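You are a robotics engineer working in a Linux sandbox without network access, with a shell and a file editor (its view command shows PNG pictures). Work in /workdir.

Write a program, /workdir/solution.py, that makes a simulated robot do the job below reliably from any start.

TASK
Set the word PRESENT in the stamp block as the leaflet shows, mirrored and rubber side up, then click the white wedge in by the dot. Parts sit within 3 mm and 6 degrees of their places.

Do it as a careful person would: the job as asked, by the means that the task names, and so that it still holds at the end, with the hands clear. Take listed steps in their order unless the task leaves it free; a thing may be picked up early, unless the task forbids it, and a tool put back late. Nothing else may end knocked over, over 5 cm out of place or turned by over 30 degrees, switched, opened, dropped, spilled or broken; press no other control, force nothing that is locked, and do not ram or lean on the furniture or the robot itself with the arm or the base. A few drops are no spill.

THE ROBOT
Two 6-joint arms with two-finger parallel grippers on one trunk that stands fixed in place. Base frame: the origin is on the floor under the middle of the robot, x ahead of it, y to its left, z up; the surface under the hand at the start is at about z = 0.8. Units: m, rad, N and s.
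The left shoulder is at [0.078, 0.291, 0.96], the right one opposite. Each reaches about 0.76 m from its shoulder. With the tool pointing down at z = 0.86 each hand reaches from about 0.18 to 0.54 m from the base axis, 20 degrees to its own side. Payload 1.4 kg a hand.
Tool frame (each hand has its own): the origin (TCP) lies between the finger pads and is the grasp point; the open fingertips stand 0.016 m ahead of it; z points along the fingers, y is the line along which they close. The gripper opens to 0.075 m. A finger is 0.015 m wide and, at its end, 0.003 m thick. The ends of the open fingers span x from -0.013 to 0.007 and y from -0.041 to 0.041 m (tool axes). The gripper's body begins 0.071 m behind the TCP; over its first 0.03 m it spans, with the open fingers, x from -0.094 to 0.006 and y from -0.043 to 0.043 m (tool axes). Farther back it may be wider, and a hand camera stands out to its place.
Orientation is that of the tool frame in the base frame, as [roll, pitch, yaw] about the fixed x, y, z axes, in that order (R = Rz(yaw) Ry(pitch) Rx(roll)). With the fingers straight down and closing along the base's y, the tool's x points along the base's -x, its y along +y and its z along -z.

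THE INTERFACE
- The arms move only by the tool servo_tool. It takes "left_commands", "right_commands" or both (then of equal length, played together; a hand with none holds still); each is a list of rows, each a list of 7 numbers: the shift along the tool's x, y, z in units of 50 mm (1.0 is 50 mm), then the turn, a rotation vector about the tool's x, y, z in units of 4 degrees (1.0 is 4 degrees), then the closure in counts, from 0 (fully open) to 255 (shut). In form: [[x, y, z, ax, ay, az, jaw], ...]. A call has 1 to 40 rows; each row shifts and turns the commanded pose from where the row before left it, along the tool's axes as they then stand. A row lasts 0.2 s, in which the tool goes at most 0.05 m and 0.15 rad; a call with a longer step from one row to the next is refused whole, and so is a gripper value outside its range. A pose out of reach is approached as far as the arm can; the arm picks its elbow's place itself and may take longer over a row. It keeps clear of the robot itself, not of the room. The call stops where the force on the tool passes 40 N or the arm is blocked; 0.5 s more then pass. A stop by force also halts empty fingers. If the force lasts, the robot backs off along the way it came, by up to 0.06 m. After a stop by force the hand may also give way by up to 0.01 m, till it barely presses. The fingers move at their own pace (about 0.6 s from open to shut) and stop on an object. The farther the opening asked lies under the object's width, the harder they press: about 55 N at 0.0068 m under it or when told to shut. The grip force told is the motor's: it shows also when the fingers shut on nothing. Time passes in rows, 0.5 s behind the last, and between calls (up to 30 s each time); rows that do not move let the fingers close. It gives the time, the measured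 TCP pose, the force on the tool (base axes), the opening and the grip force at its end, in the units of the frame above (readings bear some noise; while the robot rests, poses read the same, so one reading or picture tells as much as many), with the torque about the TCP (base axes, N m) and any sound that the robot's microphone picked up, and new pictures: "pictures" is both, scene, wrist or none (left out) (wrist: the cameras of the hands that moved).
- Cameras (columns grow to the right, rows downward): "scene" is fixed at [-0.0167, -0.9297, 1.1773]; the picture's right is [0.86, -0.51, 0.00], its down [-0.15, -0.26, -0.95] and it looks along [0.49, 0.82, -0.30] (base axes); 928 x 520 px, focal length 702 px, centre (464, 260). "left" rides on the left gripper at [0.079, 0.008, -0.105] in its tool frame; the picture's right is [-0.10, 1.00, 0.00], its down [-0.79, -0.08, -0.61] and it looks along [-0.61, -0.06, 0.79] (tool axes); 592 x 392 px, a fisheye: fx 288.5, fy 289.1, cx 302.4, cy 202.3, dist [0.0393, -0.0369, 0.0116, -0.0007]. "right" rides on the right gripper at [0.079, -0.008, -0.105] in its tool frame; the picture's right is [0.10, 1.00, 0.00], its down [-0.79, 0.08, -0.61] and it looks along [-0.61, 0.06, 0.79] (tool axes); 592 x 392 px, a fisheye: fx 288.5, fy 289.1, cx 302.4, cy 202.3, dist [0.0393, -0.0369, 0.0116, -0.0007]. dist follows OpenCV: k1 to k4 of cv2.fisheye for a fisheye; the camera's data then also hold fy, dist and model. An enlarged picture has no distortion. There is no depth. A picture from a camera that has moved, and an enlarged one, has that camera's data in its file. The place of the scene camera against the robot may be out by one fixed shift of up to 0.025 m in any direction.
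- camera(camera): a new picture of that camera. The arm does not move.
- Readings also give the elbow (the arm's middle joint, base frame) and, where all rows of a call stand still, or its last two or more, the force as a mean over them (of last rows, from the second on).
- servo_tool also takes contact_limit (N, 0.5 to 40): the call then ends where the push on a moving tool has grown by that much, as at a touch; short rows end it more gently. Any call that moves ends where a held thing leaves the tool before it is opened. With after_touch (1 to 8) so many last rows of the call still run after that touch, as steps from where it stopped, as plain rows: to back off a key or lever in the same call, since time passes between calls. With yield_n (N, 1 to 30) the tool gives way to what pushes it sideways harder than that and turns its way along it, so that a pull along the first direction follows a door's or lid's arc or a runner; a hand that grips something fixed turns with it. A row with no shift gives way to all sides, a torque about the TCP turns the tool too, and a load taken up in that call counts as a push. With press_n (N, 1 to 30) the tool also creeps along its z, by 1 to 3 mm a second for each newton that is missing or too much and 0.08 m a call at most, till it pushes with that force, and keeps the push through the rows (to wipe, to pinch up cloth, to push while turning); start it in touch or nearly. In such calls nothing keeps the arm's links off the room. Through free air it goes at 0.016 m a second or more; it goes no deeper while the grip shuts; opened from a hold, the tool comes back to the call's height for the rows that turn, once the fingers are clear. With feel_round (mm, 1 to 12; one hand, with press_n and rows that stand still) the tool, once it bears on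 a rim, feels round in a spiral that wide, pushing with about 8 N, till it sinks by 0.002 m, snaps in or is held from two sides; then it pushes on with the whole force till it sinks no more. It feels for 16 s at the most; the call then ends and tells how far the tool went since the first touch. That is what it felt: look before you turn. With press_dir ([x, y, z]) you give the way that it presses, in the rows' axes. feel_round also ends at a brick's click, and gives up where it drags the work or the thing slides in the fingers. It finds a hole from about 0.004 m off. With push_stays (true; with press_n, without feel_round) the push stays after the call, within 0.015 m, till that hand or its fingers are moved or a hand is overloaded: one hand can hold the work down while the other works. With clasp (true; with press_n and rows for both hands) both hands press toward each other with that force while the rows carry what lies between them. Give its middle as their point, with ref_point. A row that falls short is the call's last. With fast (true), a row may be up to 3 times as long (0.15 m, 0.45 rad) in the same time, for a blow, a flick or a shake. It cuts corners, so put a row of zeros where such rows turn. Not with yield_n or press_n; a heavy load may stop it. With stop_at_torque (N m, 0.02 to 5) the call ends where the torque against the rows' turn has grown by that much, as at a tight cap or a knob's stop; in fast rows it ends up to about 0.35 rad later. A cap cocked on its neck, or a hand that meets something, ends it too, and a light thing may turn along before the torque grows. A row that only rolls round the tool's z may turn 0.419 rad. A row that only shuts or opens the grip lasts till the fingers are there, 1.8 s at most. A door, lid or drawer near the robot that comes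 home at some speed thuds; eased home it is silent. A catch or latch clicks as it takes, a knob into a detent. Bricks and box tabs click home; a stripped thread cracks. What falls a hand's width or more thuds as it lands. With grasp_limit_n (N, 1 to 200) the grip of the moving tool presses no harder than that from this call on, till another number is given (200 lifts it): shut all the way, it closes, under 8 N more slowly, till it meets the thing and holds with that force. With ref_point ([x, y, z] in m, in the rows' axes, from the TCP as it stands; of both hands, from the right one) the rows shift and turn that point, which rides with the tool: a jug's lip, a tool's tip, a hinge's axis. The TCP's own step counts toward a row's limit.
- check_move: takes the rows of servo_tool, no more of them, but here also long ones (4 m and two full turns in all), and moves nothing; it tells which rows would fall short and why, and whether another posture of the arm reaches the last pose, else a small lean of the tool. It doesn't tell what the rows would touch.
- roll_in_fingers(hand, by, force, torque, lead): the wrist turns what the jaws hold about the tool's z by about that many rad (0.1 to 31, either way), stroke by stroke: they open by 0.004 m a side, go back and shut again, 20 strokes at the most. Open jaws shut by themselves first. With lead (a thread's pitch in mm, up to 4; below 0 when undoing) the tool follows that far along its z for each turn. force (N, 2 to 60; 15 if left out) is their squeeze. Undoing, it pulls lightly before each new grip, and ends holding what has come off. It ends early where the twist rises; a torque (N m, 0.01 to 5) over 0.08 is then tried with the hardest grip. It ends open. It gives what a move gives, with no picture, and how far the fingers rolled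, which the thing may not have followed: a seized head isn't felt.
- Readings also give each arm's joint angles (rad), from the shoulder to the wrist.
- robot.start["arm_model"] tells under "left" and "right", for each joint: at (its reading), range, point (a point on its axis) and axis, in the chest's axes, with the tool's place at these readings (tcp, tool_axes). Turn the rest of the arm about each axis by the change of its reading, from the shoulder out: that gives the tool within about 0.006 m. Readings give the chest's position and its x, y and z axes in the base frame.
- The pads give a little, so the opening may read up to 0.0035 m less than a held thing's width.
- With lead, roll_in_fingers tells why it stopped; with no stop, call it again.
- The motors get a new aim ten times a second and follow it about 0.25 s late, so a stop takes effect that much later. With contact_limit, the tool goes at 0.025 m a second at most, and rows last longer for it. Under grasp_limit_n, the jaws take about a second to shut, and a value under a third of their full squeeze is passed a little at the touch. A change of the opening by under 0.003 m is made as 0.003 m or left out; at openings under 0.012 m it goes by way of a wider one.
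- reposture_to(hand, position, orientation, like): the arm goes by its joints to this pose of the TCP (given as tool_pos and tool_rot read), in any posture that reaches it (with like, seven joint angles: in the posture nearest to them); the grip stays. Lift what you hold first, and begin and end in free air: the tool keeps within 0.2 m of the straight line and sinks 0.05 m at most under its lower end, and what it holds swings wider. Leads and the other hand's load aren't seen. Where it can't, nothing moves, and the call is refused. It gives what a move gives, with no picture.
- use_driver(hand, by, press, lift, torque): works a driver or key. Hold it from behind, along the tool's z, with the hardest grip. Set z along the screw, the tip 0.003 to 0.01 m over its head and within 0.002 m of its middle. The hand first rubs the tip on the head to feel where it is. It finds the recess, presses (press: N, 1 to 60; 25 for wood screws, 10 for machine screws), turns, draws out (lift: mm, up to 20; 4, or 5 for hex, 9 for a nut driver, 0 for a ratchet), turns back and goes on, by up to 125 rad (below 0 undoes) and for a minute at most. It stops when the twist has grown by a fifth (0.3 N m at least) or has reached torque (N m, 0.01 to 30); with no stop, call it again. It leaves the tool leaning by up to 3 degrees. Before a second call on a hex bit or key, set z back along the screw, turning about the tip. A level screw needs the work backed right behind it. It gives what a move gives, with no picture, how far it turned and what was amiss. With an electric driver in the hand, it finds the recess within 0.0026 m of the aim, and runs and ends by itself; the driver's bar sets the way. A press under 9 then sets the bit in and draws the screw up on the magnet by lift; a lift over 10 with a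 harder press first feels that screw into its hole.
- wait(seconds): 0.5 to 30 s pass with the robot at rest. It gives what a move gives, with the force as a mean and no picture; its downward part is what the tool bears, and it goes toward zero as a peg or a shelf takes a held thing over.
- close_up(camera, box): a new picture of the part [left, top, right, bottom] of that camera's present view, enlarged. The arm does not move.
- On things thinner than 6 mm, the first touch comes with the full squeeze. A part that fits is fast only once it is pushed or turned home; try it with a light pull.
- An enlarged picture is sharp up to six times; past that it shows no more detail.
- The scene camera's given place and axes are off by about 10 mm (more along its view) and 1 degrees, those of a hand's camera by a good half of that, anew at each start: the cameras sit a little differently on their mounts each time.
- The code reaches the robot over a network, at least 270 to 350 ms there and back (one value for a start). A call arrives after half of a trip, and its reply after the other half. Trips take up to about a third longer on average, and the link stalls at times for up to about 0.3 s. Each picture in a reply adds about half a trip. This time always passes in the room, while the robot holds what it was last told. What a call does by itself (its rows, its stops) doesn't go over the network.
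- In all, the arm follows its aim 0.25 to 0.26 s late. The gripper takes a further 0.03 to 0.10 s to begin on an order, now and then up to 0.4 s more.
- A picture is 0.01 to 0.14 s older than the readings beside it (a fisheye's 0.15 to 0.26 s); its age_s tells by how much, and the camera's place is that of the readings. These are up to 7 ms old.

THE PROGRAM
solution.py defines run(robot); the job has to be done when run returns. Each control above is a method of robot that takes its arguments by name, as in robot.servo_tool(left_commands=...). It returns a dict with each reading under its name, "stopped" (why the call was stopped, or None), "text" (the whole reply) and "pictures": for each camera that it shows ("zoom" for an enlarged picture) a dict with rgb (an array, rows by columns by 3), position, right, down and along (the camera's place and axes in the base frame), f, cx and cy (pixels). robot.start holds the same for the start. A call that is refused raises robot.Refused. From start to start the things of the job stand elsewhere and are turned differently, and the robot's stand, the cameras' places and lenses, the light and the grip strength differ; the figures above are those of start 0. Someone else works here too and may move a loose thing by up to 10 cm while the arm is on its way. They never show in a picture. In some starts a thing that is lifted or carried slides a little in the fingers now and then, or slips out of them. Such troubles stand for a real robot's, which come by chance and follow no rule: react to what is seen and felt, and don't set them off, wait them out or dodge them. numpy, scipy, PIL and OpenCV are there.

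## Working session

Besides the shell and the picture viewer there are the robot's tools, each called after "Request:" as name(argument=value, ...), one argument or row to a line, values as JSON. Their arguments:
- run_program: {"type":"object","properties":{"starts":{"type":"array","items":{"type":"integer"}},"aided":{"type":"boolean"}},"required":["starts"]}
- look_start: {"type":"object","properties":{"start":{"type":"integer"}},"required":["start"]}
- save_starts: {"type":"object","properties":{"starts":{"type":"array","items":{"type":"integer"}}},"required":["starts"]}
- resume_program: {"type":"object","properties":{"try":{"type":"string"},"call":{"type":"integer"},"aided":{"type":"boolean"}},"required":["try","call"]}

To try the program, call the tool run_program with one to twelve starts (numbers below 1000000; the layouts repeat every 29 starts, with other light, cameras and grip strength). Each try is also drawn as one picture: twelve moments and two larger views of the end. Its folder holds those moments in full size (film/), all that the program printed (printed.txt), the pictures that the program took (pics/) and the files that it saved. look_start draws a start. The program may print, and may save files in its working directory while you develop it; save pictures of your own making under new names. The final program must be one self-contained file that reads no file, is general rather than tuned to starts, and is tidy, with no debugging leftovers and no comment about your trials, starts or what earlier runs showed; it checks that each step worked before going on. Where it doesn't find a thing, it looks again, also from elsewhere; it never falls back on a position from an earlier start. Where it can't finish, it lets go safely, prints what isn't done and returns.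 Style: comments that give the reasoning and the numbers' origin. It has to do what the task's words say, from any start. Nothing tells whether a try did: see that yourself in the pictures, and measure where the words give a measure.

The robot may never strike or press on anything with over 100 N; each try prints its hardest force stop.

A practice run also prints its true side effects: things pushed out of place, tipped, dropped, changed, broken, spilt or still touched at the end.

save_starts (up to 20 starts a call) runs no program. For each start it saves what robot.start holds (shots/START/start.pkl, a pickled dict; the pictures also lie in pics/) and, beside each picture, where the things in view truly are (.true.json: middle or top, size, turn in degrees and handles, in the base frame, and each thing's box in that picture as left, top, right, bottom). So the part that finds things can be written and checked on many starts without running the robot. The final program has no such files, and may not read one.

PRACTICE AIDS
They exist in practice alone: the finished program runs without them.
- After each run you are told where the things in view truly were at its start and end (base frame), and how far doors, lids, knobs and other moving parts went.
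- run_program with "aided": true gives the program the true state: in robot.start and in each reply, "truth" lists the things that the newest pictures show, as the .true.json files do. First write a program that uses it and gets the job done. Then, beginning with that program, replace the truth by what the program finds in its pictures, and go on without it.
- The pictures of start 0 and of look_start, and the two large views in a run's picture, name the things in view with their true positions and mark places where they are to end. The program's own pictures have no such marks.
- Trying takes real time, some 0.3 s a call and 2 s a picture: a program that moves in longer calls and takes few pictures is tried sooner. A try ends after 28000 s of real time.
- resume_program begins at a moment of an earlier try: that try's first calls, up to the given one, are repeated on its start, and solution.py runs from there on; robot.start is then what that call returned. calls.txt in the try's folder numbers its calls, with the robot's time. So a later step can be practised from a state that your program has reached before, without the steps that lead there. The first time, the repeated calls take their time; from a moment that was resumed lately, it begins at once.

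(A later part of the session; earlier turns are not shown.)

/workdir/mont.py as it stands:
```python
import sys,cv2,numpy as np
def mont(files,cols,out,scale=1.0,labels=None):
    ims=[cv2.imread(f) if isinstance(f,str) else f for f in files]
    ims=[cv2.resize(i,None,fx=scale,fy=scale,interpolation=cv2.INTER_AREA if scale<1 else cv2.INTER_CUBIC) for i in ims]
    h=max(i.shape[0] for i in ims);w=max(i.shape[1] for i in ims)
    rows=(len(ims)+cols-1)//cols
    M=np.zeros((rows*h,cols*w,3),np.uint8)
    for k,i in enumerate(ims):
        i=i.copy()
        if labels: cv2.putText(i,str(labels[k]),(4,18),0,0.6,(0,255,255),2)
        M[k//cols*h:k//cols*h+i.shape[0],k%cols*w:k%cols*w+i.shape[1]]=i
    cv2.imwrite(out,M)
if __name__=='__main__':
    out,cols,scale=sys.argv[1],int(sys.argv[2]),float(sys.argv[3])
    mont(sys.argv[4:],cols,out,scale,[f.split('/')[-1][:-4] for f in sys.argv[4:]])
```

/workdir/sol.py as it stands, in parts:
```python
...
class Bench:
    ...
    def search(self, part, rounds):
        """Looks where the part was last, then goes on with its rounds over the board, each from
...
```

View /workdir/m1.png

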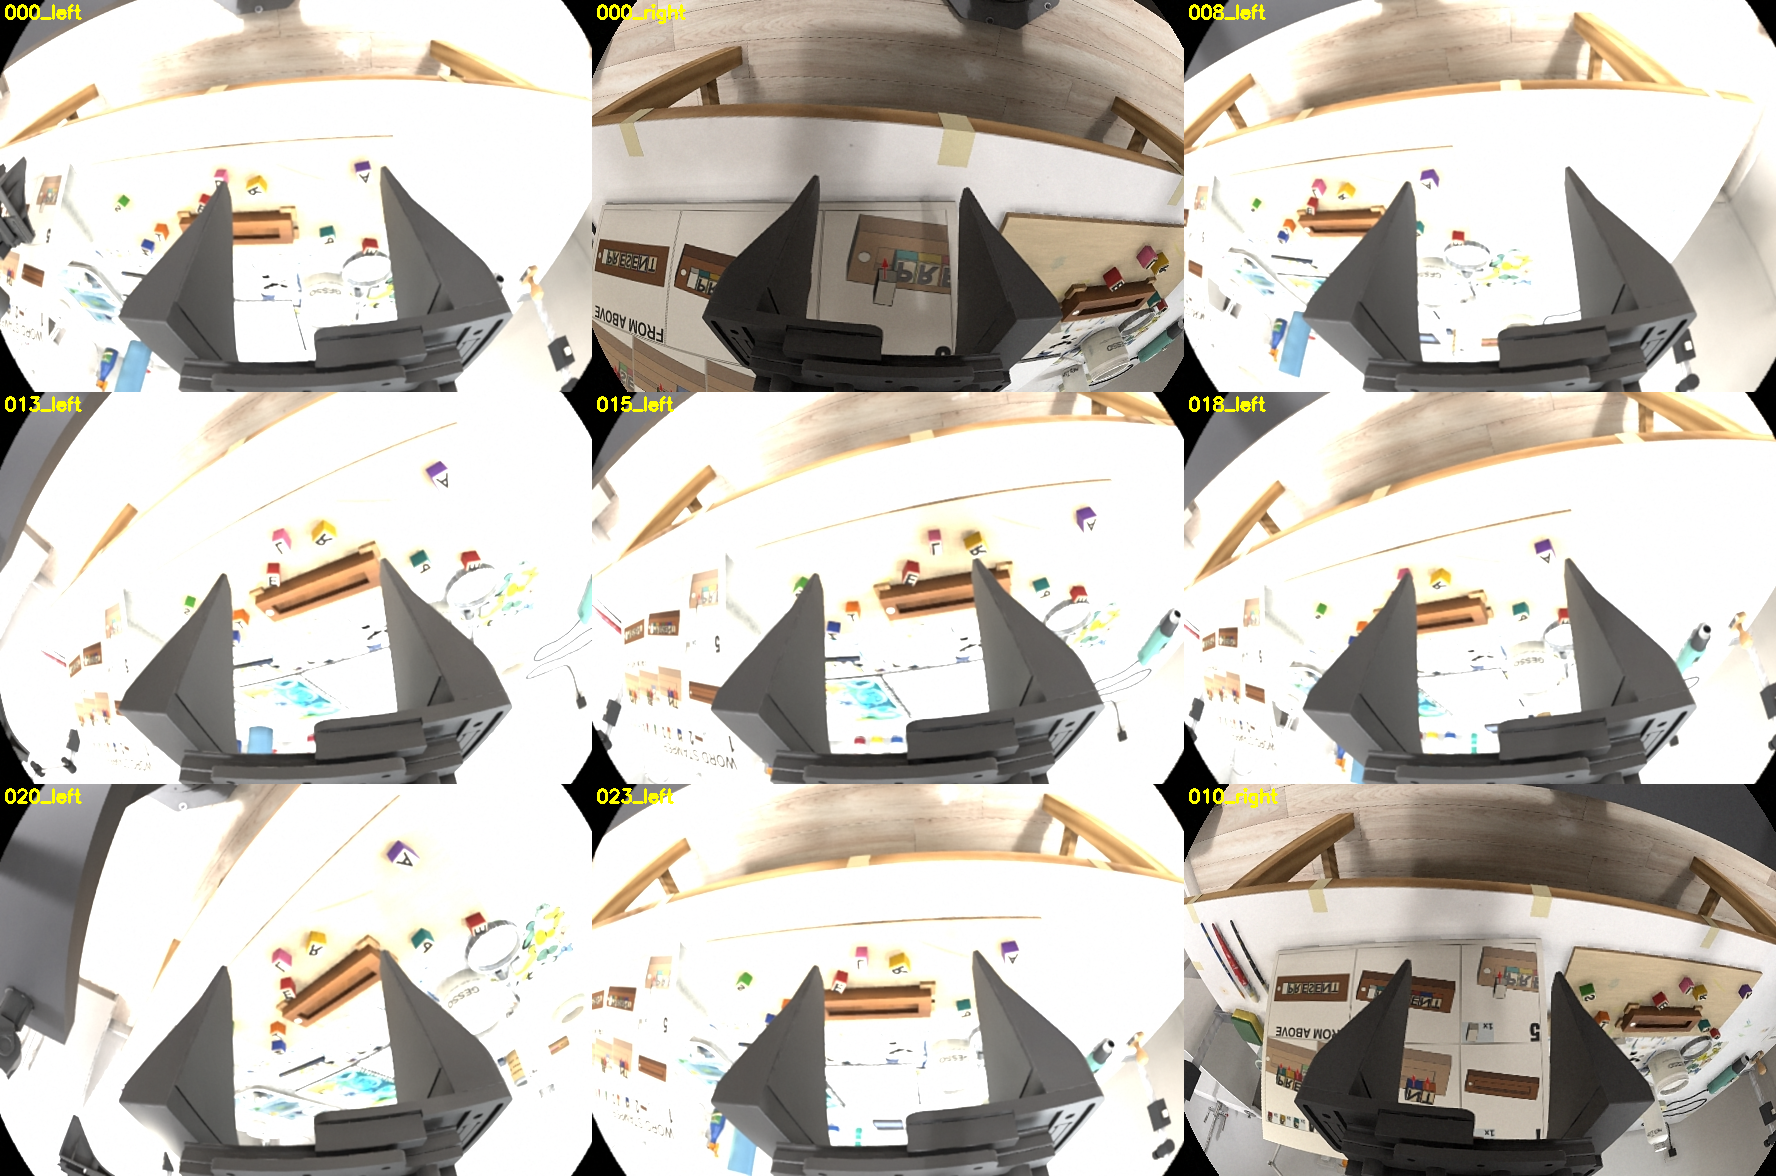

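Request:
save_starts(
  starts=[200,201,202,203,204,205,206,207,208,209,210,211,212,213,214,215,216,217,218,219],
)

```text
shots/200: start.pkl, pics/000_scene.true.json, pics/000_right.true.json, pics/000_left.true.json
shots/201: start.pkl, pics/000_scene.true.json, pics/000_right.true.json, pics/000_left.true.json
shots/202: start.pkl, pics/000_scene.true.json, pics/000_right.true.json, pics/000_left.true.json
shots/203: start.pkl, pics/000_scene.true.json, pics/000_right.true.json, pics/000_left.true.json
shots/204: start.pkl, pics/000_scene.true.json, pics/000_right.true.json, pics/000_left.true.json
shots/205: start.pkl, pics/000_scene.true.json, pics/000_right.true.json, pics/000_left.true.json
shots/206: start.pkl, pics/000_scene.true.json, pics/000_right.true.json, pics/000_left.true.json
shots/207: start.pkl, pics/000_scene.true.json, pics/000_right.true.json, pics/000_left.true.json
shots/208: start.pkl, pics/000_scene.true.json, pics/000_right.true.json, pics/000_left.true.json
shots/209: start.pkl, pics/000_scene.true.json, pics/000_right.true.json, pics/000_left.true.json
shots/210: start.pkl, pics/000_scene.true.json, pics/000_right.true.json, pics/000_left.true.json
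shots/211: start.pkl, pics/000_scene.true.json, pics/000_right.true.json, pics/000_left.true.json
shots/212: start.pkl, pics/000_scene.true.json, pics/000_right.true.json, pics/000_left.true.json
shots/213: start.pkl, pics/000_scene.true.json, pics/000_right.true.json, pics/000_left.true.json
shots/214: start.pkl, pics/000_scene.true.json, pics/000_right.true.json, pics/000_left.true.json
shots/215: start.pkl, pics/000_scene.true.json, pics/000_right.true.json, pics/000_left.true.json
shots/216: start.pkl, pics/000_scene.true.json, pics/000_right.true.json, pics/000_left.true.json
shots/217: start.pkl, pics/000_scene.true.json, pics/000_right.true.json, pics/000_left.true.json
shots/218: start.pkl, pics/000_scene.true.json, pics/000_right.true.json, pics/000_left.true.json
shots/219: start.pkl, pics/000_scene.true.json, pics/000_right.true.json, pics/000_left.true.json
```

```bash
cd /workdir && df -h . | tail -1 && cat src/3_view.py src/4_find.py
```

```text
/dev/vda        252G   18G   64G  22% /
# ---------------------------------------------------------------------------------------------
# Pictures
# ---------------------------------------------------------------------------------------------

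NUDGES = twist(np.eye(6) * 1e-5)


def sample(image, pixels):
    """The image between its pixels, at places given in an array of any shape."""
    flat = np.asarray(pixels, np.float32).reshape(-1, 2)
    sheet = np.resize(flat, (len(flat) // 1024 + 1, 1024, 2))      # remap wants a 2-D table
    values = cv2.remap(image, sheet, None, cv2.INTER_LINEAR, borderMode=cv2.BORDER_REPLICATE)
    channels = image.shape[2:]
    return values.reshape((-1,) + channels)[:len(flat)].reshape(pixels.shape[:-1] + channels)


def blur(image, sigma):
    return cv2.GaussianBlur(image, (0, 0), sigma)


class View:
    """A picture of a hand camera, with the camera's pose and the fingers that stand in it."""

    def __init__(self, picture, camera_pose, fingers):
        self.rgb = picture["rgb"].astype(np.float32)
        self.focal = np.array([picture["f"], picture.get("fy", picture["f"])])
        self.centre = np.array([picture["cx"], picture["cy"]])
        self.dist = picture["dist"] if picture.get("model") == "fisheye" else None
        self.pose = camera_pose
        self.fingers = fingers                    # solids in the camera's frame
        self.placed = False                       # whether the block and board in it bear that pose out
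        self.board_colour = np.array([160.0, 145.0, 118.0])        # until balance() has measured it

    @property
    def eye(self):
        return self.pose[:3, 3]

    @cached_property
    def tone(self):
        """The root of the brightness, in which the grain is about as strong in shade as in light."""
        return np.sqrt(blur(self.rgb, max(0.6, self.focal[0] / 1100)) + 4)

    @cached_property
    def grain(self):
        """The steepness of the tone where the picture shows no edge."""
        return np.median(norm(self.tone[2::3, ::3] - self.tone[:-2:3, ::3], axis=-1)) / 2 + 0.004

    def bend(self, angle):
        """The distance from the picture's centre, in focal lengths, of a ray at this angle."""
        if self.dist is None:
            return np.tan(np.minimum(angle, 1.5))
        return angle * (1 + angle ** 2 * np.polyval(self.dist[::-1], angle ** 2))

    def pixels(self, points):
        local = (points - self.eye) @ self.pose[:3, :3]
        off_axis = np.hypot(local[..., :1], local[..., 1:2]) + 1e-12
        return local[..., :2] / off_axis * self.bend(np.arctan2(off_axis, local[..., 2:])) * self.focal + self.centre

    def sees(self, points, solids=()):
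        """Which points lie in the picture, behind neither the fingers nor the given solids."""
        pixels = self.pixels(points)
        ok = ((pixels > 4) & (pixels < np.array(self.rgb.shape[1::-1]) - 5)).all(-1)
        if self.dist is not None:
            ok &= norm(pixels - self.centre, axis=-1) < 296         # the fisheye's corners are black
        ok &= ~hidden(self.eye, points, carried(self.pose, self.fingers), skin=0.002)
        return ok & ~hidden(self.eye, points, solids)

    def scale(self, point):
        """Pixels to the millimetre at that point."""
        return self.focal[0] / norm(point - self.eye) / 1000

    def balance(self):
        """Measures the board's colour, against which all others are judged."""
        points = grid(np.linspace(-0.13, 0.07, 21), np.linspace(-0.22, 0.22, 45), [BOARD_Z])
        points = points[self.sees(points, FIXTURE.solids)]
        if len(points) > 20:
            self.board_colour = np.median(sample(self.rgb, self.pixels(points)), 0)

    def chroma(self, rgb):
        """Log ratios red/green and yellow/blue, zero on grey, and log brightness against the board."""
        logs = np.log((rgb + 6) / (self.board_colour + 6))
        return logs @ np.array([[1, 0.5], [-1, 0.5], [0, -1]]) + BOARD_CHROMA, logs.mean(-1)

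    def likeness(self, rgb, colour):
        """How far each pixel looks like a part's body, like anything else, like plate, like rubber."""
        chroma, brightness = self.chroma(rgb)
        saturation = norm(chroma, axis=-1)
        if colour is None:
            # The wedge is paler than the board, though its shaded sides take on the board's tint.
            shaded = ramp(saturation, 0.45, 0.35) * ramp(brightness, -0.15, -0.3)
            body = np.maximum(ramp(saturation, 0.22, 0.14), shaded) * ramp(brightness, -1.3, -0.9)
        else:
            hue, full = COLOURS[colour]
            along = chroma @ [np.cos(rad(hue)), np.sin(rad(hue))]
            across = np.abs(chroma @ [-np.sin(rad(hue)), np.cos(rad(hue))])
            body = ramp(along / full, 0.4, 0.65) * ramp(across, 0.26, 0.14)
        dull = ramp(saturation, 0.6, 0.4)
        return np.stack([body, 1 - body, dull * ramp(brightness, -0.9, -0.4), dull * ramp(brightness, -0.5, -0.9)])

    def edge_normals(self, T, edges):
        """Where the edges of a thing at pose T show, and the picture's direction across them."""
        pixels = self.pixels(apply(T, edges[:, :3]))
        along = unit(self.pixels(apply(T, edges[:, :3] + 1e-4 * edges[:, 3:])) - pixels)
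        return pixels, along[:, ::-1] * [1, -1]

    def edge_slopes(self, T, edges, pixels, normals):
        """How those edges move across themselves as the thing shifts and turns in its own frame."""
        return np.einsum("kij,ij->ik", self.pixels(apply(T @ NUDGES, edges[:, :3])) - pixels, normals) * 1e5


def profiles(image, pixels, normals, offsets, length=1.5):
    """The image along each normal, averaged over a short piece of the edge."""
    along = normals[:, ::-1] * [1, -1]
    places = pixels[:, None] + normals[:, None] * offsets[:, None]
    return np.mean([sample(image, places + along[:, None] * t) for t in np.linspace(-length, length, 5)], 0)


def nearest_peak(response, offsets, spread):
    """Place and height of each row's strongest peak, near ones being preferred."""
    rows = np.arange(len(response))
    before, middle, after = response[:, :-2], response[:, 1:-1], response[:, 2:]
    peaks = np.where((middle >= before) & (middle >= after), middle, 0)
    k = (peaks * np.exp(-0.5 * (offsets[1:-1] / spread) ** 2)).argmax(1)
    a, b, c = before[rows, k], middle[rows, k], after[rows, k]
    between = np.clip(0.5 * (a - c) / np.minimum(a - 2 * b + c, -1e-9), -0.5, 0.5)
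    return offsets[k + 1] + between * (offsets[1] - offsets[0]), peaks[rows, k]


def find_edges(view, pixels, normals, reach, length=1.5):
    """The offset (pixels) and steepness (tone to the pixel) of the edge within reach of each place."""
    step = max(0.5, reach / 12)
    offsets = np.arange(-np.ceil(reach / step) - 2, np.ceil(reach / step) + 3) * step
    tones = profiles(view.tone, pixels, normals, offsets, length)
    return nearest_peak(norm(tones[:, 2:] - tones[:, :-2], axis=-1) / (2 * step), offsets[1:-1], 0.7 * reach)


def robust_step(slopes, offsets, weights, scale, prior, pull):
    """Least squares that drop offsets far beyond scale; prior (information) draws the step to pull."""
    step = np.zeros(len(prior))
    for slack in (4, 2, 1, 1, 1):
        w = weights / (1 + ((offsets - slopes @ step) / (scale * slack)) ** 2) ** 2 / scale ** 2
        information = slopes.T @ (slopes * w[:, None]) + prior
        step = np.linalg.solve(information, slopes.T @ (w * offsets) + prior @ pull)
    return step, information


def firmness(spread, axes=np.eye(3)):
    """The information of a shift and a turn that are known to these spreads along the given axes."""
    both = np.kron(np.eye(2), axes)
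    return both @ np.diag(1 / np.asarray(spread) ** 2) @ both.T
# ---------------------------------------------------------------------------------------------
# Finding a part's pose
# ---------------------------------------------------------------------------------------------

def resting_turns(leaning):
    """Orientations 15 degrees apart: flat on each face and, if leaning, also resting on an edge."""
    tilts = rad(np.arange(0, 360, 15 if leaning else 90))
    turns = np.concatenate([rot(0, tilts), rot(1, tilts), rot(1, np.pi / 2) @ rot(2, tilts)])
    turns = turns[np.unique(turns[:, 2].round(3) + 0.0, axis=0, return_index=True)[1]]
    return (rot(2, rad(np.arange(0, 360, 15)))[:, None] @ turns).reshape(-1, 3, 3)


def lean(T):
    """The angle by which a part is off resting flat on a face."""
    return np.arccos(np.abs(T[..., 2, :3]).max(-1).clip(0, 1))


def flattened(T, up=UP):
    """The pose turned the shortest way until a face looks straight up."""
    along = up @ T[:3, :3]
    axis = np.abs(along).argmax()
    about = unit(np.cross(T[:3, axis] * np.sign(along[axis]), up))
    turn = Rotation.from_rotvec(about * np.arccos(min(1, abs(along[axis])))).as_matrix()
    return pose(turn @ T[:3, :3], T[:3, 3])


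def by_a_step(point, radius):
    """Whether a part within radius (mm) of the point could lean on a step of the ground."""
    span = np.linspace(-1, 1, 5) * (radius + 14) / 1000
    return np.ptp(ground(point + grid(span, span, [0]))) > 0


def facing(part, eyes):
    """For eyes in the part's frame: which edges show, which of them border it, and how squarely
    each spot is seen."""
    turned = np.einsum("...ei,efi->...ef", unit(eyes[..., None, :] - part.edges[:, :3]), part.faces) > 0.05
    one, both = turned[..., 0] != turned[..., 1], turned.all(-1)
    shown = np.select([part.kinds == CORNER, part.kinds == LETTER_TOP], [one | both, one & turned[..., 1]], both)
    square = np.einsum("...si,si->...s", unit(eyes[..., None, :] - part.spots), part.normals).clip(0)
    return shown, one & (part.kinds == CORNER), square


def feature_maps(view, part, axes, distance, half, solids):
    """A square of the picture, as a camera with these axes would show it at a pixel to the
    millimetre: four maps of likeness, then eight of straight sharp edges, one for each direction."""
    span = (np.arange(6 * half + 3) - 3 * half - 1) / 3000          # worked out three times finer
    points = view.eye + np.stack(np.broadcast_arrays(span, span[:, None], distance), -1) @ axes.T
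    pixels = view.pixels(points)
    tone = sample(view.tone, pixels)
    size = (2 * half + 1,) * 2
    maps = [cv2.resize(m, size, interpolation=cv2.INTER_AREA) for m in view.likeness(tone ** 2 - 4, part.colour)]
    dx, dy = (cv2.Sobel(tone, -1, *order, scale=1 / 8) for order in ((1, 0), (0, 1)))
    for angle in np.arange(8) * np.pi / 8:
        c, s = np.cos(angle), np.sin(angle)
        y, x = np.mgrid[-6:7, -6:7]
        line = np.exp(-0.5 * ((x * c + y * s) / 0.6) ** 2 - 0.5 * ((y * c - x * s) / 3) ** 2)
        line = (line / line.sum()).astype(np.float32)
        across = norm(cv2.filter2D(dy * np.float32(c) - dx * np.float32(s), -1, line.T[::-1]), axis=-1)
        along = cv2.filter2D(norm(dx * np.float32(c) + dy * np.float32(s), axis=-1), -1, line.T[::-1])
        sharp = (across - blur(across, 4)).clip(0)                  # leaves out soft shadows
        maps.append(blur(cv2.dilate(sharp / (sharp + along + 0.02), np.ones((3, 3))), 1.5)[1::3, 1::3])
    maps = np.array(maps, np.float32)
    seen = view.sees(points[1::3, 1::3].reshape(-1, 3), solids).reshape(size)
    return np.where(seen, maps, np.float32([0.5] * 4 + [0.2] * 8)[:, None, None])


def rough_poses(view, part, turns, near, radius, solids=()):
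    """Slides the part in each orientation over the picture as a template, within radius (mm) of a
    point. Gives each one's best score and pose; how far off it is, this cannot tell."""
    ahead = unit(near - view.eye)
    right = unit(np.cross(ahead, view.pose[:3, 1]))
    axes, distance = np.c_[right, np.cross(ahead, right), ahead], norm(near - view.eye)
    half = radius + 24                             # no part reaches 24 mm from its middle
    maps = feature_maps(view, part, axes, distance, half, solids)

    def project(points):
        local = points @ np.swapaxes(turns, 1, 2) @ axes
        return local[..., :2] * 1000 * distance / (distance + local[..., 2:])

    shown, border, square = facing(part, (view.eye - near) @ turns)
    places = project(part.edges[:, :3])
    along = project(part.edges[:, :3] + 1e-4 * part.edges[:, 3:]) - places
    direction = np.round(np.arctan2(along[..., 1], along[..., 0]) * 8 / np.pi).astype(int) % 8
    length = shown * norm(along, axis=-1)
    terms = [(places, 4 + direction, length / length.sum(1, keepdims=True)),
             (project(part.spots), part.shows, square / square.sum(1, keepdims=True) * (1 if part.colour else 0.3))]
    if part.colour:
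        terms.append((places + 2 * unit(places), OUTSIDE, 0.6 * border / border.sum(1, keepdims=True)))
    side = 2 * half + 1
    cells = np.hstack([(kind * side + half + at[..., 1].round()) * side + half + at[..., 0].round()
                       for at, kind, _ in terms]).astype(int)
    weights = np.hstack([weight for _, _, weight in terms])
    rows, columns = np.nonzero(weights)
    used, which = np.unique(cells[rows, columns], return_inverse=True)
    templates = sparse.csr_matrix((weights[rows, columns].astype(np.float32), (rows, which)))
    shifts = np.array([s for s in product(range(-radius, radius + 1), repeat=2) if np.hypot(*s) <= radius])
    scores = templates @ maps.ravel()[used[:, None] + shifts @ [1, side]]
    rays = np.c_[shifts[scores.argmax(1)] / 1000, np.full(len(turns), distance)] @ axes.T
    return scores.max(1), pose(turns, view.eye + rays)


def difference(part, A, B):
    """How far the part's corners lie apart between two poses."""
    corners = grid((-1, 1), (-1, 1), (-1, 1)) * part.half
    twins = [corners, corners * [-1, -1, 1]][:1 + part.symmetric]
    return min(norm(apply(A, corners) - apply(B, twin), axis=-1).max() for twin in twins)


def ranked(entries):
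    """Tuples that begin with a score, the highest first."""
    return sorted(entries, key=lambda entry: -entry[0])


def distinct(part, found):
    """Pairs of score and pose, the best first, without those that nearly repeat a better one."""
    kept = []
    for score, T in ranked(found):
        if all(difference(part, T, other) > 0.005 for _, other in kept):
            kept.append((score, T))
    return kept


def shown_edges(view, part, T, solids):
    """The indices of the part's edge points that the view shows, and which of them border it."""
    eye = apply(inv(T), [view.eye])[0]
    shown, border, _ = facing(part, eye)
    shown &= ~hidden(eye, part.edges[:, :3], part.pieces)
    shown[shown] = view.sees(apply(T, part.edges[shown, :3]), solids)
    return np.flatnonzero(shown), border[shown]


def match_edges(view, part, T, solids, reach):
    """Looks within reach (mm) of each shown edge point for an edge with the right colours on its
    two sides. Gives the points, the offsets (mm), their slopes, how clear each find is and how much
    it counts."""
    shown, border = shown_edges(view, part, T, solids)
    edges, kinds, (wall, floor) = part.edges[shown], part.kinds[shown], np.swapaxes(part.faces[shown], 0, 1)
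    scale = view.scale(T[:3, 3])
    pixels, normals = view.edge_normals(T, edges)
    # The normals are to point away from the body's colour, or away from the dark letter.
    inward = np.select([kinds[:, None] == PLATE_FOOT, kinds[:, None] == LETTER_FOOT],
                       [wall - floor, floor - wall], -wall - floor)
    normals *= -np.sign(((view.pixels(apply(T, edges[:, :3] + 1e-4 * inward)) - pixels) * normals).sum(1))[:, None]

    width = (0.55 if part.colour else 1.1) * scale                 # pixels; the wedge's edges are faint but long
    reach, beside = max(1.5, reach * scale), max(1.5, width)
    step = max(0.5, reach / 14)
    side = int(np.ceil(beside / step))
    count = int(np.ceil(reach / step)) + 1
    offsets = np.arange(-count - side, count + side + 1) * step
    tones = profiles(view.tone, pixels, normals, offsets, 1.1 * width)
    slope = norm(np.gradient(tones, step, axis=1), axis=-1)
    steepness = slope[:, side:-side]
    body, light = view.likeness(tones ** 2 - 4, part.colour)[BODY], np.log(tones.mean(-1))
    inner, outer = body[:, :-2 * side], body[:, 2 * side:]
    crease, letter = ((kinds == CORNER) & ~border)[:, None], (kinds >= LETTER_FOOT)[:, None]
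    if part.colour:
        right = np.where(crease, inner * outer, inner * (1 - 0.85 * outer))
        right = np.where(letter, (1 - inner) * ramp(light[:, 2 * side:] - light[:, :-2 * side], 0, 0.12), right)
        worth = np.where(crease[:, 0], 0.4, 1)     # light may fall alike on the two faces of a crease
    else:
        # The white wedge takes on the tints round it, and the paper is white too. But its edges
        # are sharp, which shadows and the marks on the paper are not.
        right = 0.6 + 0.4 * np.where(crease, np.maximum(inner, outer), inner * (1 - 0.5 * outer))
        steepness = (steepness - 0.65 * (slope[:, :-2 * side] + slope[:, 2 * side:])).clip(0)
        # The crease of a face seen edge-on would only count that face's outline twice.
        sight = unit(apply(inv(T), [view.eye]) - edges[:, :3])
        square = np.minimum((sight * wall).sum(1), (sight * floor).sum(1))
        worth = np.where(crease[:, 0], 0.8 * ramp(square, 0.08, 0.25), 1)
    offset, _ = nearest_peak(steepness * (0.03 + right), offsets[side:-side], 0.7 * reach)
    at = np.arange(len(offset)), np.round(offset / step).astype(int).clip(-count, count) + count
    clarity = ramp(steepness[at] / view.grain, 1.5, 5) * ramp(right[at], 0.05, 0.5)
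    slopes = view.edge_slopes(T, edges, pixels, normals)
    return apply(T, edges[:, :3]), offset / scale, slopes / scale, clarity, worth * min(1, scale / 3)


def fit_part(view, part, T, rule, prior, solids, reaches=(2.5, 1.5, 1.0, 0.7)):
    """The pose near T whose edges fit the picture, drawn by prior to the pose that rule(T) gives."""
    for reach in reaches:
        _, offsets, slopes, clarity, worth = match_edges(view, part, T, solids, reach)
        R, aim = T[:3, :3], rule(T)
        slopes = (slopes.reshape(-1, 2, 3) @ R.T).reshape(-1, 6)
        pull = untwist(pose(aim[:3, :3] @ R.T, aim[:3, 3] - T[:3, 3]))
        step, _ = robust_step(slopes, offsets, 0.3 * clarity * worth, reach / 3, prior, pull)
        T = pose(twist(step)[:3, :3] @ R, T[:3, 3] + step[:3])
    return T


def fit_resting(view, part, T, solids):
    """Refines the pose of a part that lies on the ground, flat or leaning as it is in T."""
    if lean(T) > 0.05:
        T = fit_part(view, part, T, part.settled, firmness((0.01, 0.01, 0.002, 0.2, 0.2, 0.3)), solids)
    if lean(T) <= 0.05:
        T = fit_part(view, part, T, lambda A: part.settled(flattened(A)),
                     firmness((0.01, 0.01, 0.0005, 0.01, 0.01, 0.3)), solids)
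    return T


def count_edges(view, part, T, solids):
    """How many of the part's edge points the picture shows just where this pose has them, how
    many it plainly lacks, and how many are in view. Along the ground, edges may fade in the shade."""
    points, offsets, _, clarity, worth = match_edges(view, part, T, solids, 1.0)
    offsets = np.abs(offsets) * min(1, view.scale(T[:3, 3]) / 2)
    near = ramp(offsets, 0.6, 0.25) if part.colour else ramp(offsets, 0.45, 0.15)
    raised = points[:, 2] > apply(T, part.skin)[:, 2].min() + 0.0012
    return clarity * near @ worth, (1 - clarity) * raised @ worth, worth.sum()


def edge_share(view, part, T, solids):
    found, _, total = count_edges(view, part, T, solids)
    return found / (total + 8)                     # a few points alone prove little


def face_share(view, part, T, solids):
    """The share of a stamp's faces that show in their colours, which have to end at its outline."""
    _, border, weights = facing(part, apply(inv(T), [view.eye])[0])
    rim = apply(T, part.edges[border, :3])
    ahead, outward = unit(T[:3, 3] - view.eye), rim - T[:3, 3]
    points = np.vstack([apply(T, part.spots), rim + 0.0015 * unit(outward - np.outer(outward @ ahead, ahead))])
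    shows, weights = np.r_[part.shows, np.full(len(rim), OUTSIDE)], np.r_[weights, np.full(len(rim), 0.5)]
    right = view.likeness(sample(view.rgb, view.pixels(points)), part.colour)[shows, np.arange(len(points))]
    weights *= view.sees(points, solids) * min(1, view.scale(T[:3, 3]) / 3)
    return right @ weights / (weights.sum() + 4)


def merit(view, part, T, solids):
    """One score for a resting pose. Leaning is less likely than lying flat."""
    if part.colour:                                # faces count only as far as edges bear them out
        edges = edge_share(view, part, T, solids)
        score = (edges + min(face_share(view, part, T, solids), edges + 0.25)) / 2
    else:
        # The wedge's box fits either way round, and by shares it would do as well to leave the taper
        # unexplained. Hence a sum, scaled so that its top's 36 points alone come to 0.6. A wide
        # picture is too coarse for lacking edges to tell anything.
        found, lacking, _ = count_edges(view, part, T, solids)
        score = 0.34 + (found - lacking * ramp(view.scale(T[:3, 3]), 2, 4)) / 140
    return score - 0.03 * (lean(T) > 0.1)


def locate(view, part, near, radius, solids):
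    """Resting poses within radius (mm) of a point, as pairs of score and pose, the best first."""
    def refined(T):
        T = fit_resting(view, part, T, solids)
        return merit(view, part, T, solids), T

    leaning, eye = by_a_step(near, radius), view.eye
    scores, poses = rough_poses(view, part, resting_turns(leaning), near, radius)
    starts = []
    for T in poses[np.argsort(0.02 * (lean(poses) > 0.1) - scores)[:400]]:
        ray = T[:3, 3] - eye
        for _ in range(3):                         # along the line of sight, onto what it rests on
            T[:3, 3] = eye + ray * (part.settled(T)[2, 3] - eye[2]) / ray[2]
        if all(difference(part, T, other) > 0.005 for other in starts):
            starts.append(T)
            if len(starts) == (16 if leaning else 7):
                break
    found = ranked(map(refined, starts))
    # The same box may also lie the other way round.
    return distinct(part, found + [refined(found[0][1] @ pose(rot(axis, np.pi))) for axis in range(3)])


def locate_held(view, part, tool, held, solids):
    """How well a held part's edges fit and its pose in the tool frame, given where it was before."""
    def refine(start, spread, reaches):
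        T = fit_part(view, part, start, lambda _: start, firmness(spread, tool[:3, :3]), solids, reaches)
        return edge_share(view, part, T, solids), inv(tool) @ T

    before = tool @ held
    stayed = refine(before, (0.0005, 0.0005, 0.0005, 0.01, 0.015, 0.01), (1.2, 0.7, 0.7))
    # Between flat pads it can only slide along them and turn about the line of closing.
    play = 0.02 if np.abs(held[1, :3]).max() > 0.97 else 0.15
    turns = (tool @ pose(rot(1, rad(np.arange(-60, 61, 6)))) @ held)[:, :3, :3]
    scores, poses = rough_poses(view, part, turns, before[:3, 3], 10, solids)
    starts = [before, *poses[np.argsort(-scores)[:4]]]
    if stayed[0] < 0.7:                            # the block's colour can mislead the template
        aside = unit(np.cross(tool[:3, 1], view.eye - before[:3, 3]))
        starts += [pose(R, before[:3, 3] + shift * aside) for R in turns[6:15:2] for shift in (-0.004, 0, 0.004)]
    slid = [refine(T, (0.003, 0.001, 0.003, play, 0.1, play), (2, 1.5, 1, 0.7, 0.7)) for T in starts]
    # In the shadow over the slot a false pose can gain a tenth, the more the farther it may go;
    # a true slip gains far more.
    gains = [score - stayed[0] - 0.08 - 10 * difference(part, now, held) for score, now in slid]
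    return slid[np.argmax(gains)] if max(gains) > 0 else stayed


def locate_near(view, part, T, solids):
    """Score and pose of a part that still lies as in T, but may seem shifted by the arm's error.
    It is not put back on the ground: from a flat angle that would magnify the error."""
    shifted = rough_poses(view, part, T[None, :3, :3], T[:3, 3], 8, solids)[1][0]
    prior = firmness((0.0015, 0.0015, 0.0015, 0.02, 0.02, 0.08))
    poses = [fit_part(view, part, start, lambda _: start, prior, solids) for start in (T, shifted)]
    return ranked((merit(view, part, A, solids), A) for A in poses)[0]
```

```bash
cd /workdir && cat > e1.py <<'E'
import glob,cv2,numpy as np,re
seen={}
for f in sorted(glob.glob('runs/*/pics/000_left.png')+glob.glob('shots/*/pics/000_left.png')):
    n=int(re.search(r'(?:start|shots/)(\d+)',f).group(1))
    seen[n]=f
rows=[]
for n,f in sorted(seen.items()):
    r=[n]
    for c in ('left','right','scene'):
        im=cv2.imread(f.replace('left',c))
        if im is None: r+= [np.nan]*2; continue
        g=im.min(2)
        r+=[(g>=250).mean(), np.percentile(im.mean(2),85)]
    rows.append(r)
rows=np.array(rows)
print(len(rows))
for r in rows[np.argsort(-np.maximum(rows[:,1],rows[:,3]))][:22]: print(int(r[0]),r[1:].round(2))
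print('dark')
for r in rows[np.argsort(np.minimum(rows[:,2],rows[:,4]))][:6]: print(int(r[0]),r[1:].round(2))
E
python3 e1.py; cat runs/017_start113/pics/000_left.json; echo; cat runs/017_start113/pics/013_left.json
```

```text
84
113 [5.5000e-01 2.5500e+02 0.0000e+00 2.0133e+02 1.0000e-02 2.2233e+02]
212 [  0.5  255.     0.   190.33   0.   192.  ]
34 [1.6000e-01 2.5333e+02 0.0000e+00 2.0533e+02 0.0000e+00 2.1767e+02]
217 [1.4000e-01 2.5000e+02 0.0000e+00 2.1633e+02 0.0000e+00 1.8700e+02]
38 [1.2000e-01 2.4333e+02 0.0000e+00 1.8600e+02 0.0000e+00 1.7933e+02]
3 [1.1000e-01 2.5067e+02 0.0000e+00 1.8300e+02 1.0000e-02 2.3100e+02]
4 [0.0000e+00 2.0100e+02 1.0000e-01 2.4567e+02 0.0000e+00 1.6100e+02]
205 [0.00e+00 2.23e+02 6.00e-02 2.32e+02 0.00e+00 1.76e+02]
211 [4.0000e-02 2.2933e+02 2.0000e-02 2.2200e+02 0.0000e+00 1.8933e+02]
218 [4.0000e-02 2.4167e+02 0.0000e+00 1.9233e+02 1.0000e-02 2.0100e+02]
26 [0.0000e+00 1.9533e+02 3.0000e-02 2.2167e+02 0.0000e+00 2.0333e+02]
114 [0.0000e+00 2.1933e+02 3.0000e-02 2.3833e+02 1.0000e-02 2.1767e+02]
9 [1.0000e-02 2.2067e+02 3.0000e-02 2.2767e+02 0.0000e+00 1.9933e+02]
17 [3.0000e-02 2.1667e+02 2.0000e-02 2.1033e+02 0.0000e+00 1.7767e+02]
46 [0.0000e+00 2.1633e+02 2.0000e-02 2.1967e+02 0.0000e+00 1.9600e+02]
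7 [0.0000e+00 2.0800e+02 2.0000e-02 2.1733e+02 0.0000e+00 2.1100e+02]
24 [0.0000e+00 2.0633e+02 2.0000e-02 2.1867e+02 0.0000e+00 2.0933e+02]
213 [1.0000e-02 2.0967e+02 0.0000e+00 1.5333e+02 0.0000e+00 1.8500e+02]
20 [1.0000e-02 2.2767e+02 0.0000e+00 1.7000e+02 0.0000e+00 1.7967e+02]
219 [1.0000e-02 2.1833e+02 0.0000e+00 1.8267e+02 1.0000e-02 2.1633e+02]
33 [1.0000e-02 2.2467e+02 0.0000e+00 1.8600e+02 1.0000e-02 2.1600e+02]
18 [  0.   217.33   0.   201.     0.   182.  ]
dark
216 [  0.   233.     0.   122.33   0.   173.67]
203 [  0.   222.33   0.   138.33   0.   155.33]
206 [  0.   178.     0.   139.67   0.   206.67]
108 [  0.   197.33   0.   141.33   0.   155.  ]
202 [  0.   208.67   0.   143.67   0.   184.67]
119 [  0.   146.67   0.   166.     0.   174.67]
{"position": [0.2088, 0.1786, 1.1352], "right": [0.1004, 0.995, 0.0024], "down": [0.7815, -0.0805, 0.6187], "along": [0.6157, -0.0603, -0.7856], "f": 288.5, "cx": 302.4, "cy": 202.3, "fy": 289.1, "dist": [0.0393, -0.0369, 0.0116, -0.0007], "model": "fisheye", "age_s": 0.227}
{"position": [0.2467, 0.1672, 1.089], "right": [0.504, 0.8636, 0.02], "down": [0.5767, -0.3535, 0.7365], "along": [0.643, -0.3596, -0.6762], "f": 288.5, "cx": 302.4, "cy": 202.3, "fy": 289.1, "dist": [0.0393, -0.0369, 0.0116, -0.0007], "model": "fisheye", "age_s": 0.22}
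```

```bash
cd /workdir && python3 - <<'E'
from mont import mont
import glob
fs=[];ls=[]
for n in (212,217,34,216,203,206):
    for c in ('left','right'):
        f=(glob.glob(f'shots/{n}/pics/000_{c}.png')+glob.glob(f'runs/*_start{n}/pics/000_{c}.png'))[0]
        fs.append(f); ls.append(f'{n} {c}')
mont(fs,4,'m1.png',0.8,ls)
E
```

```text
(no output)
```

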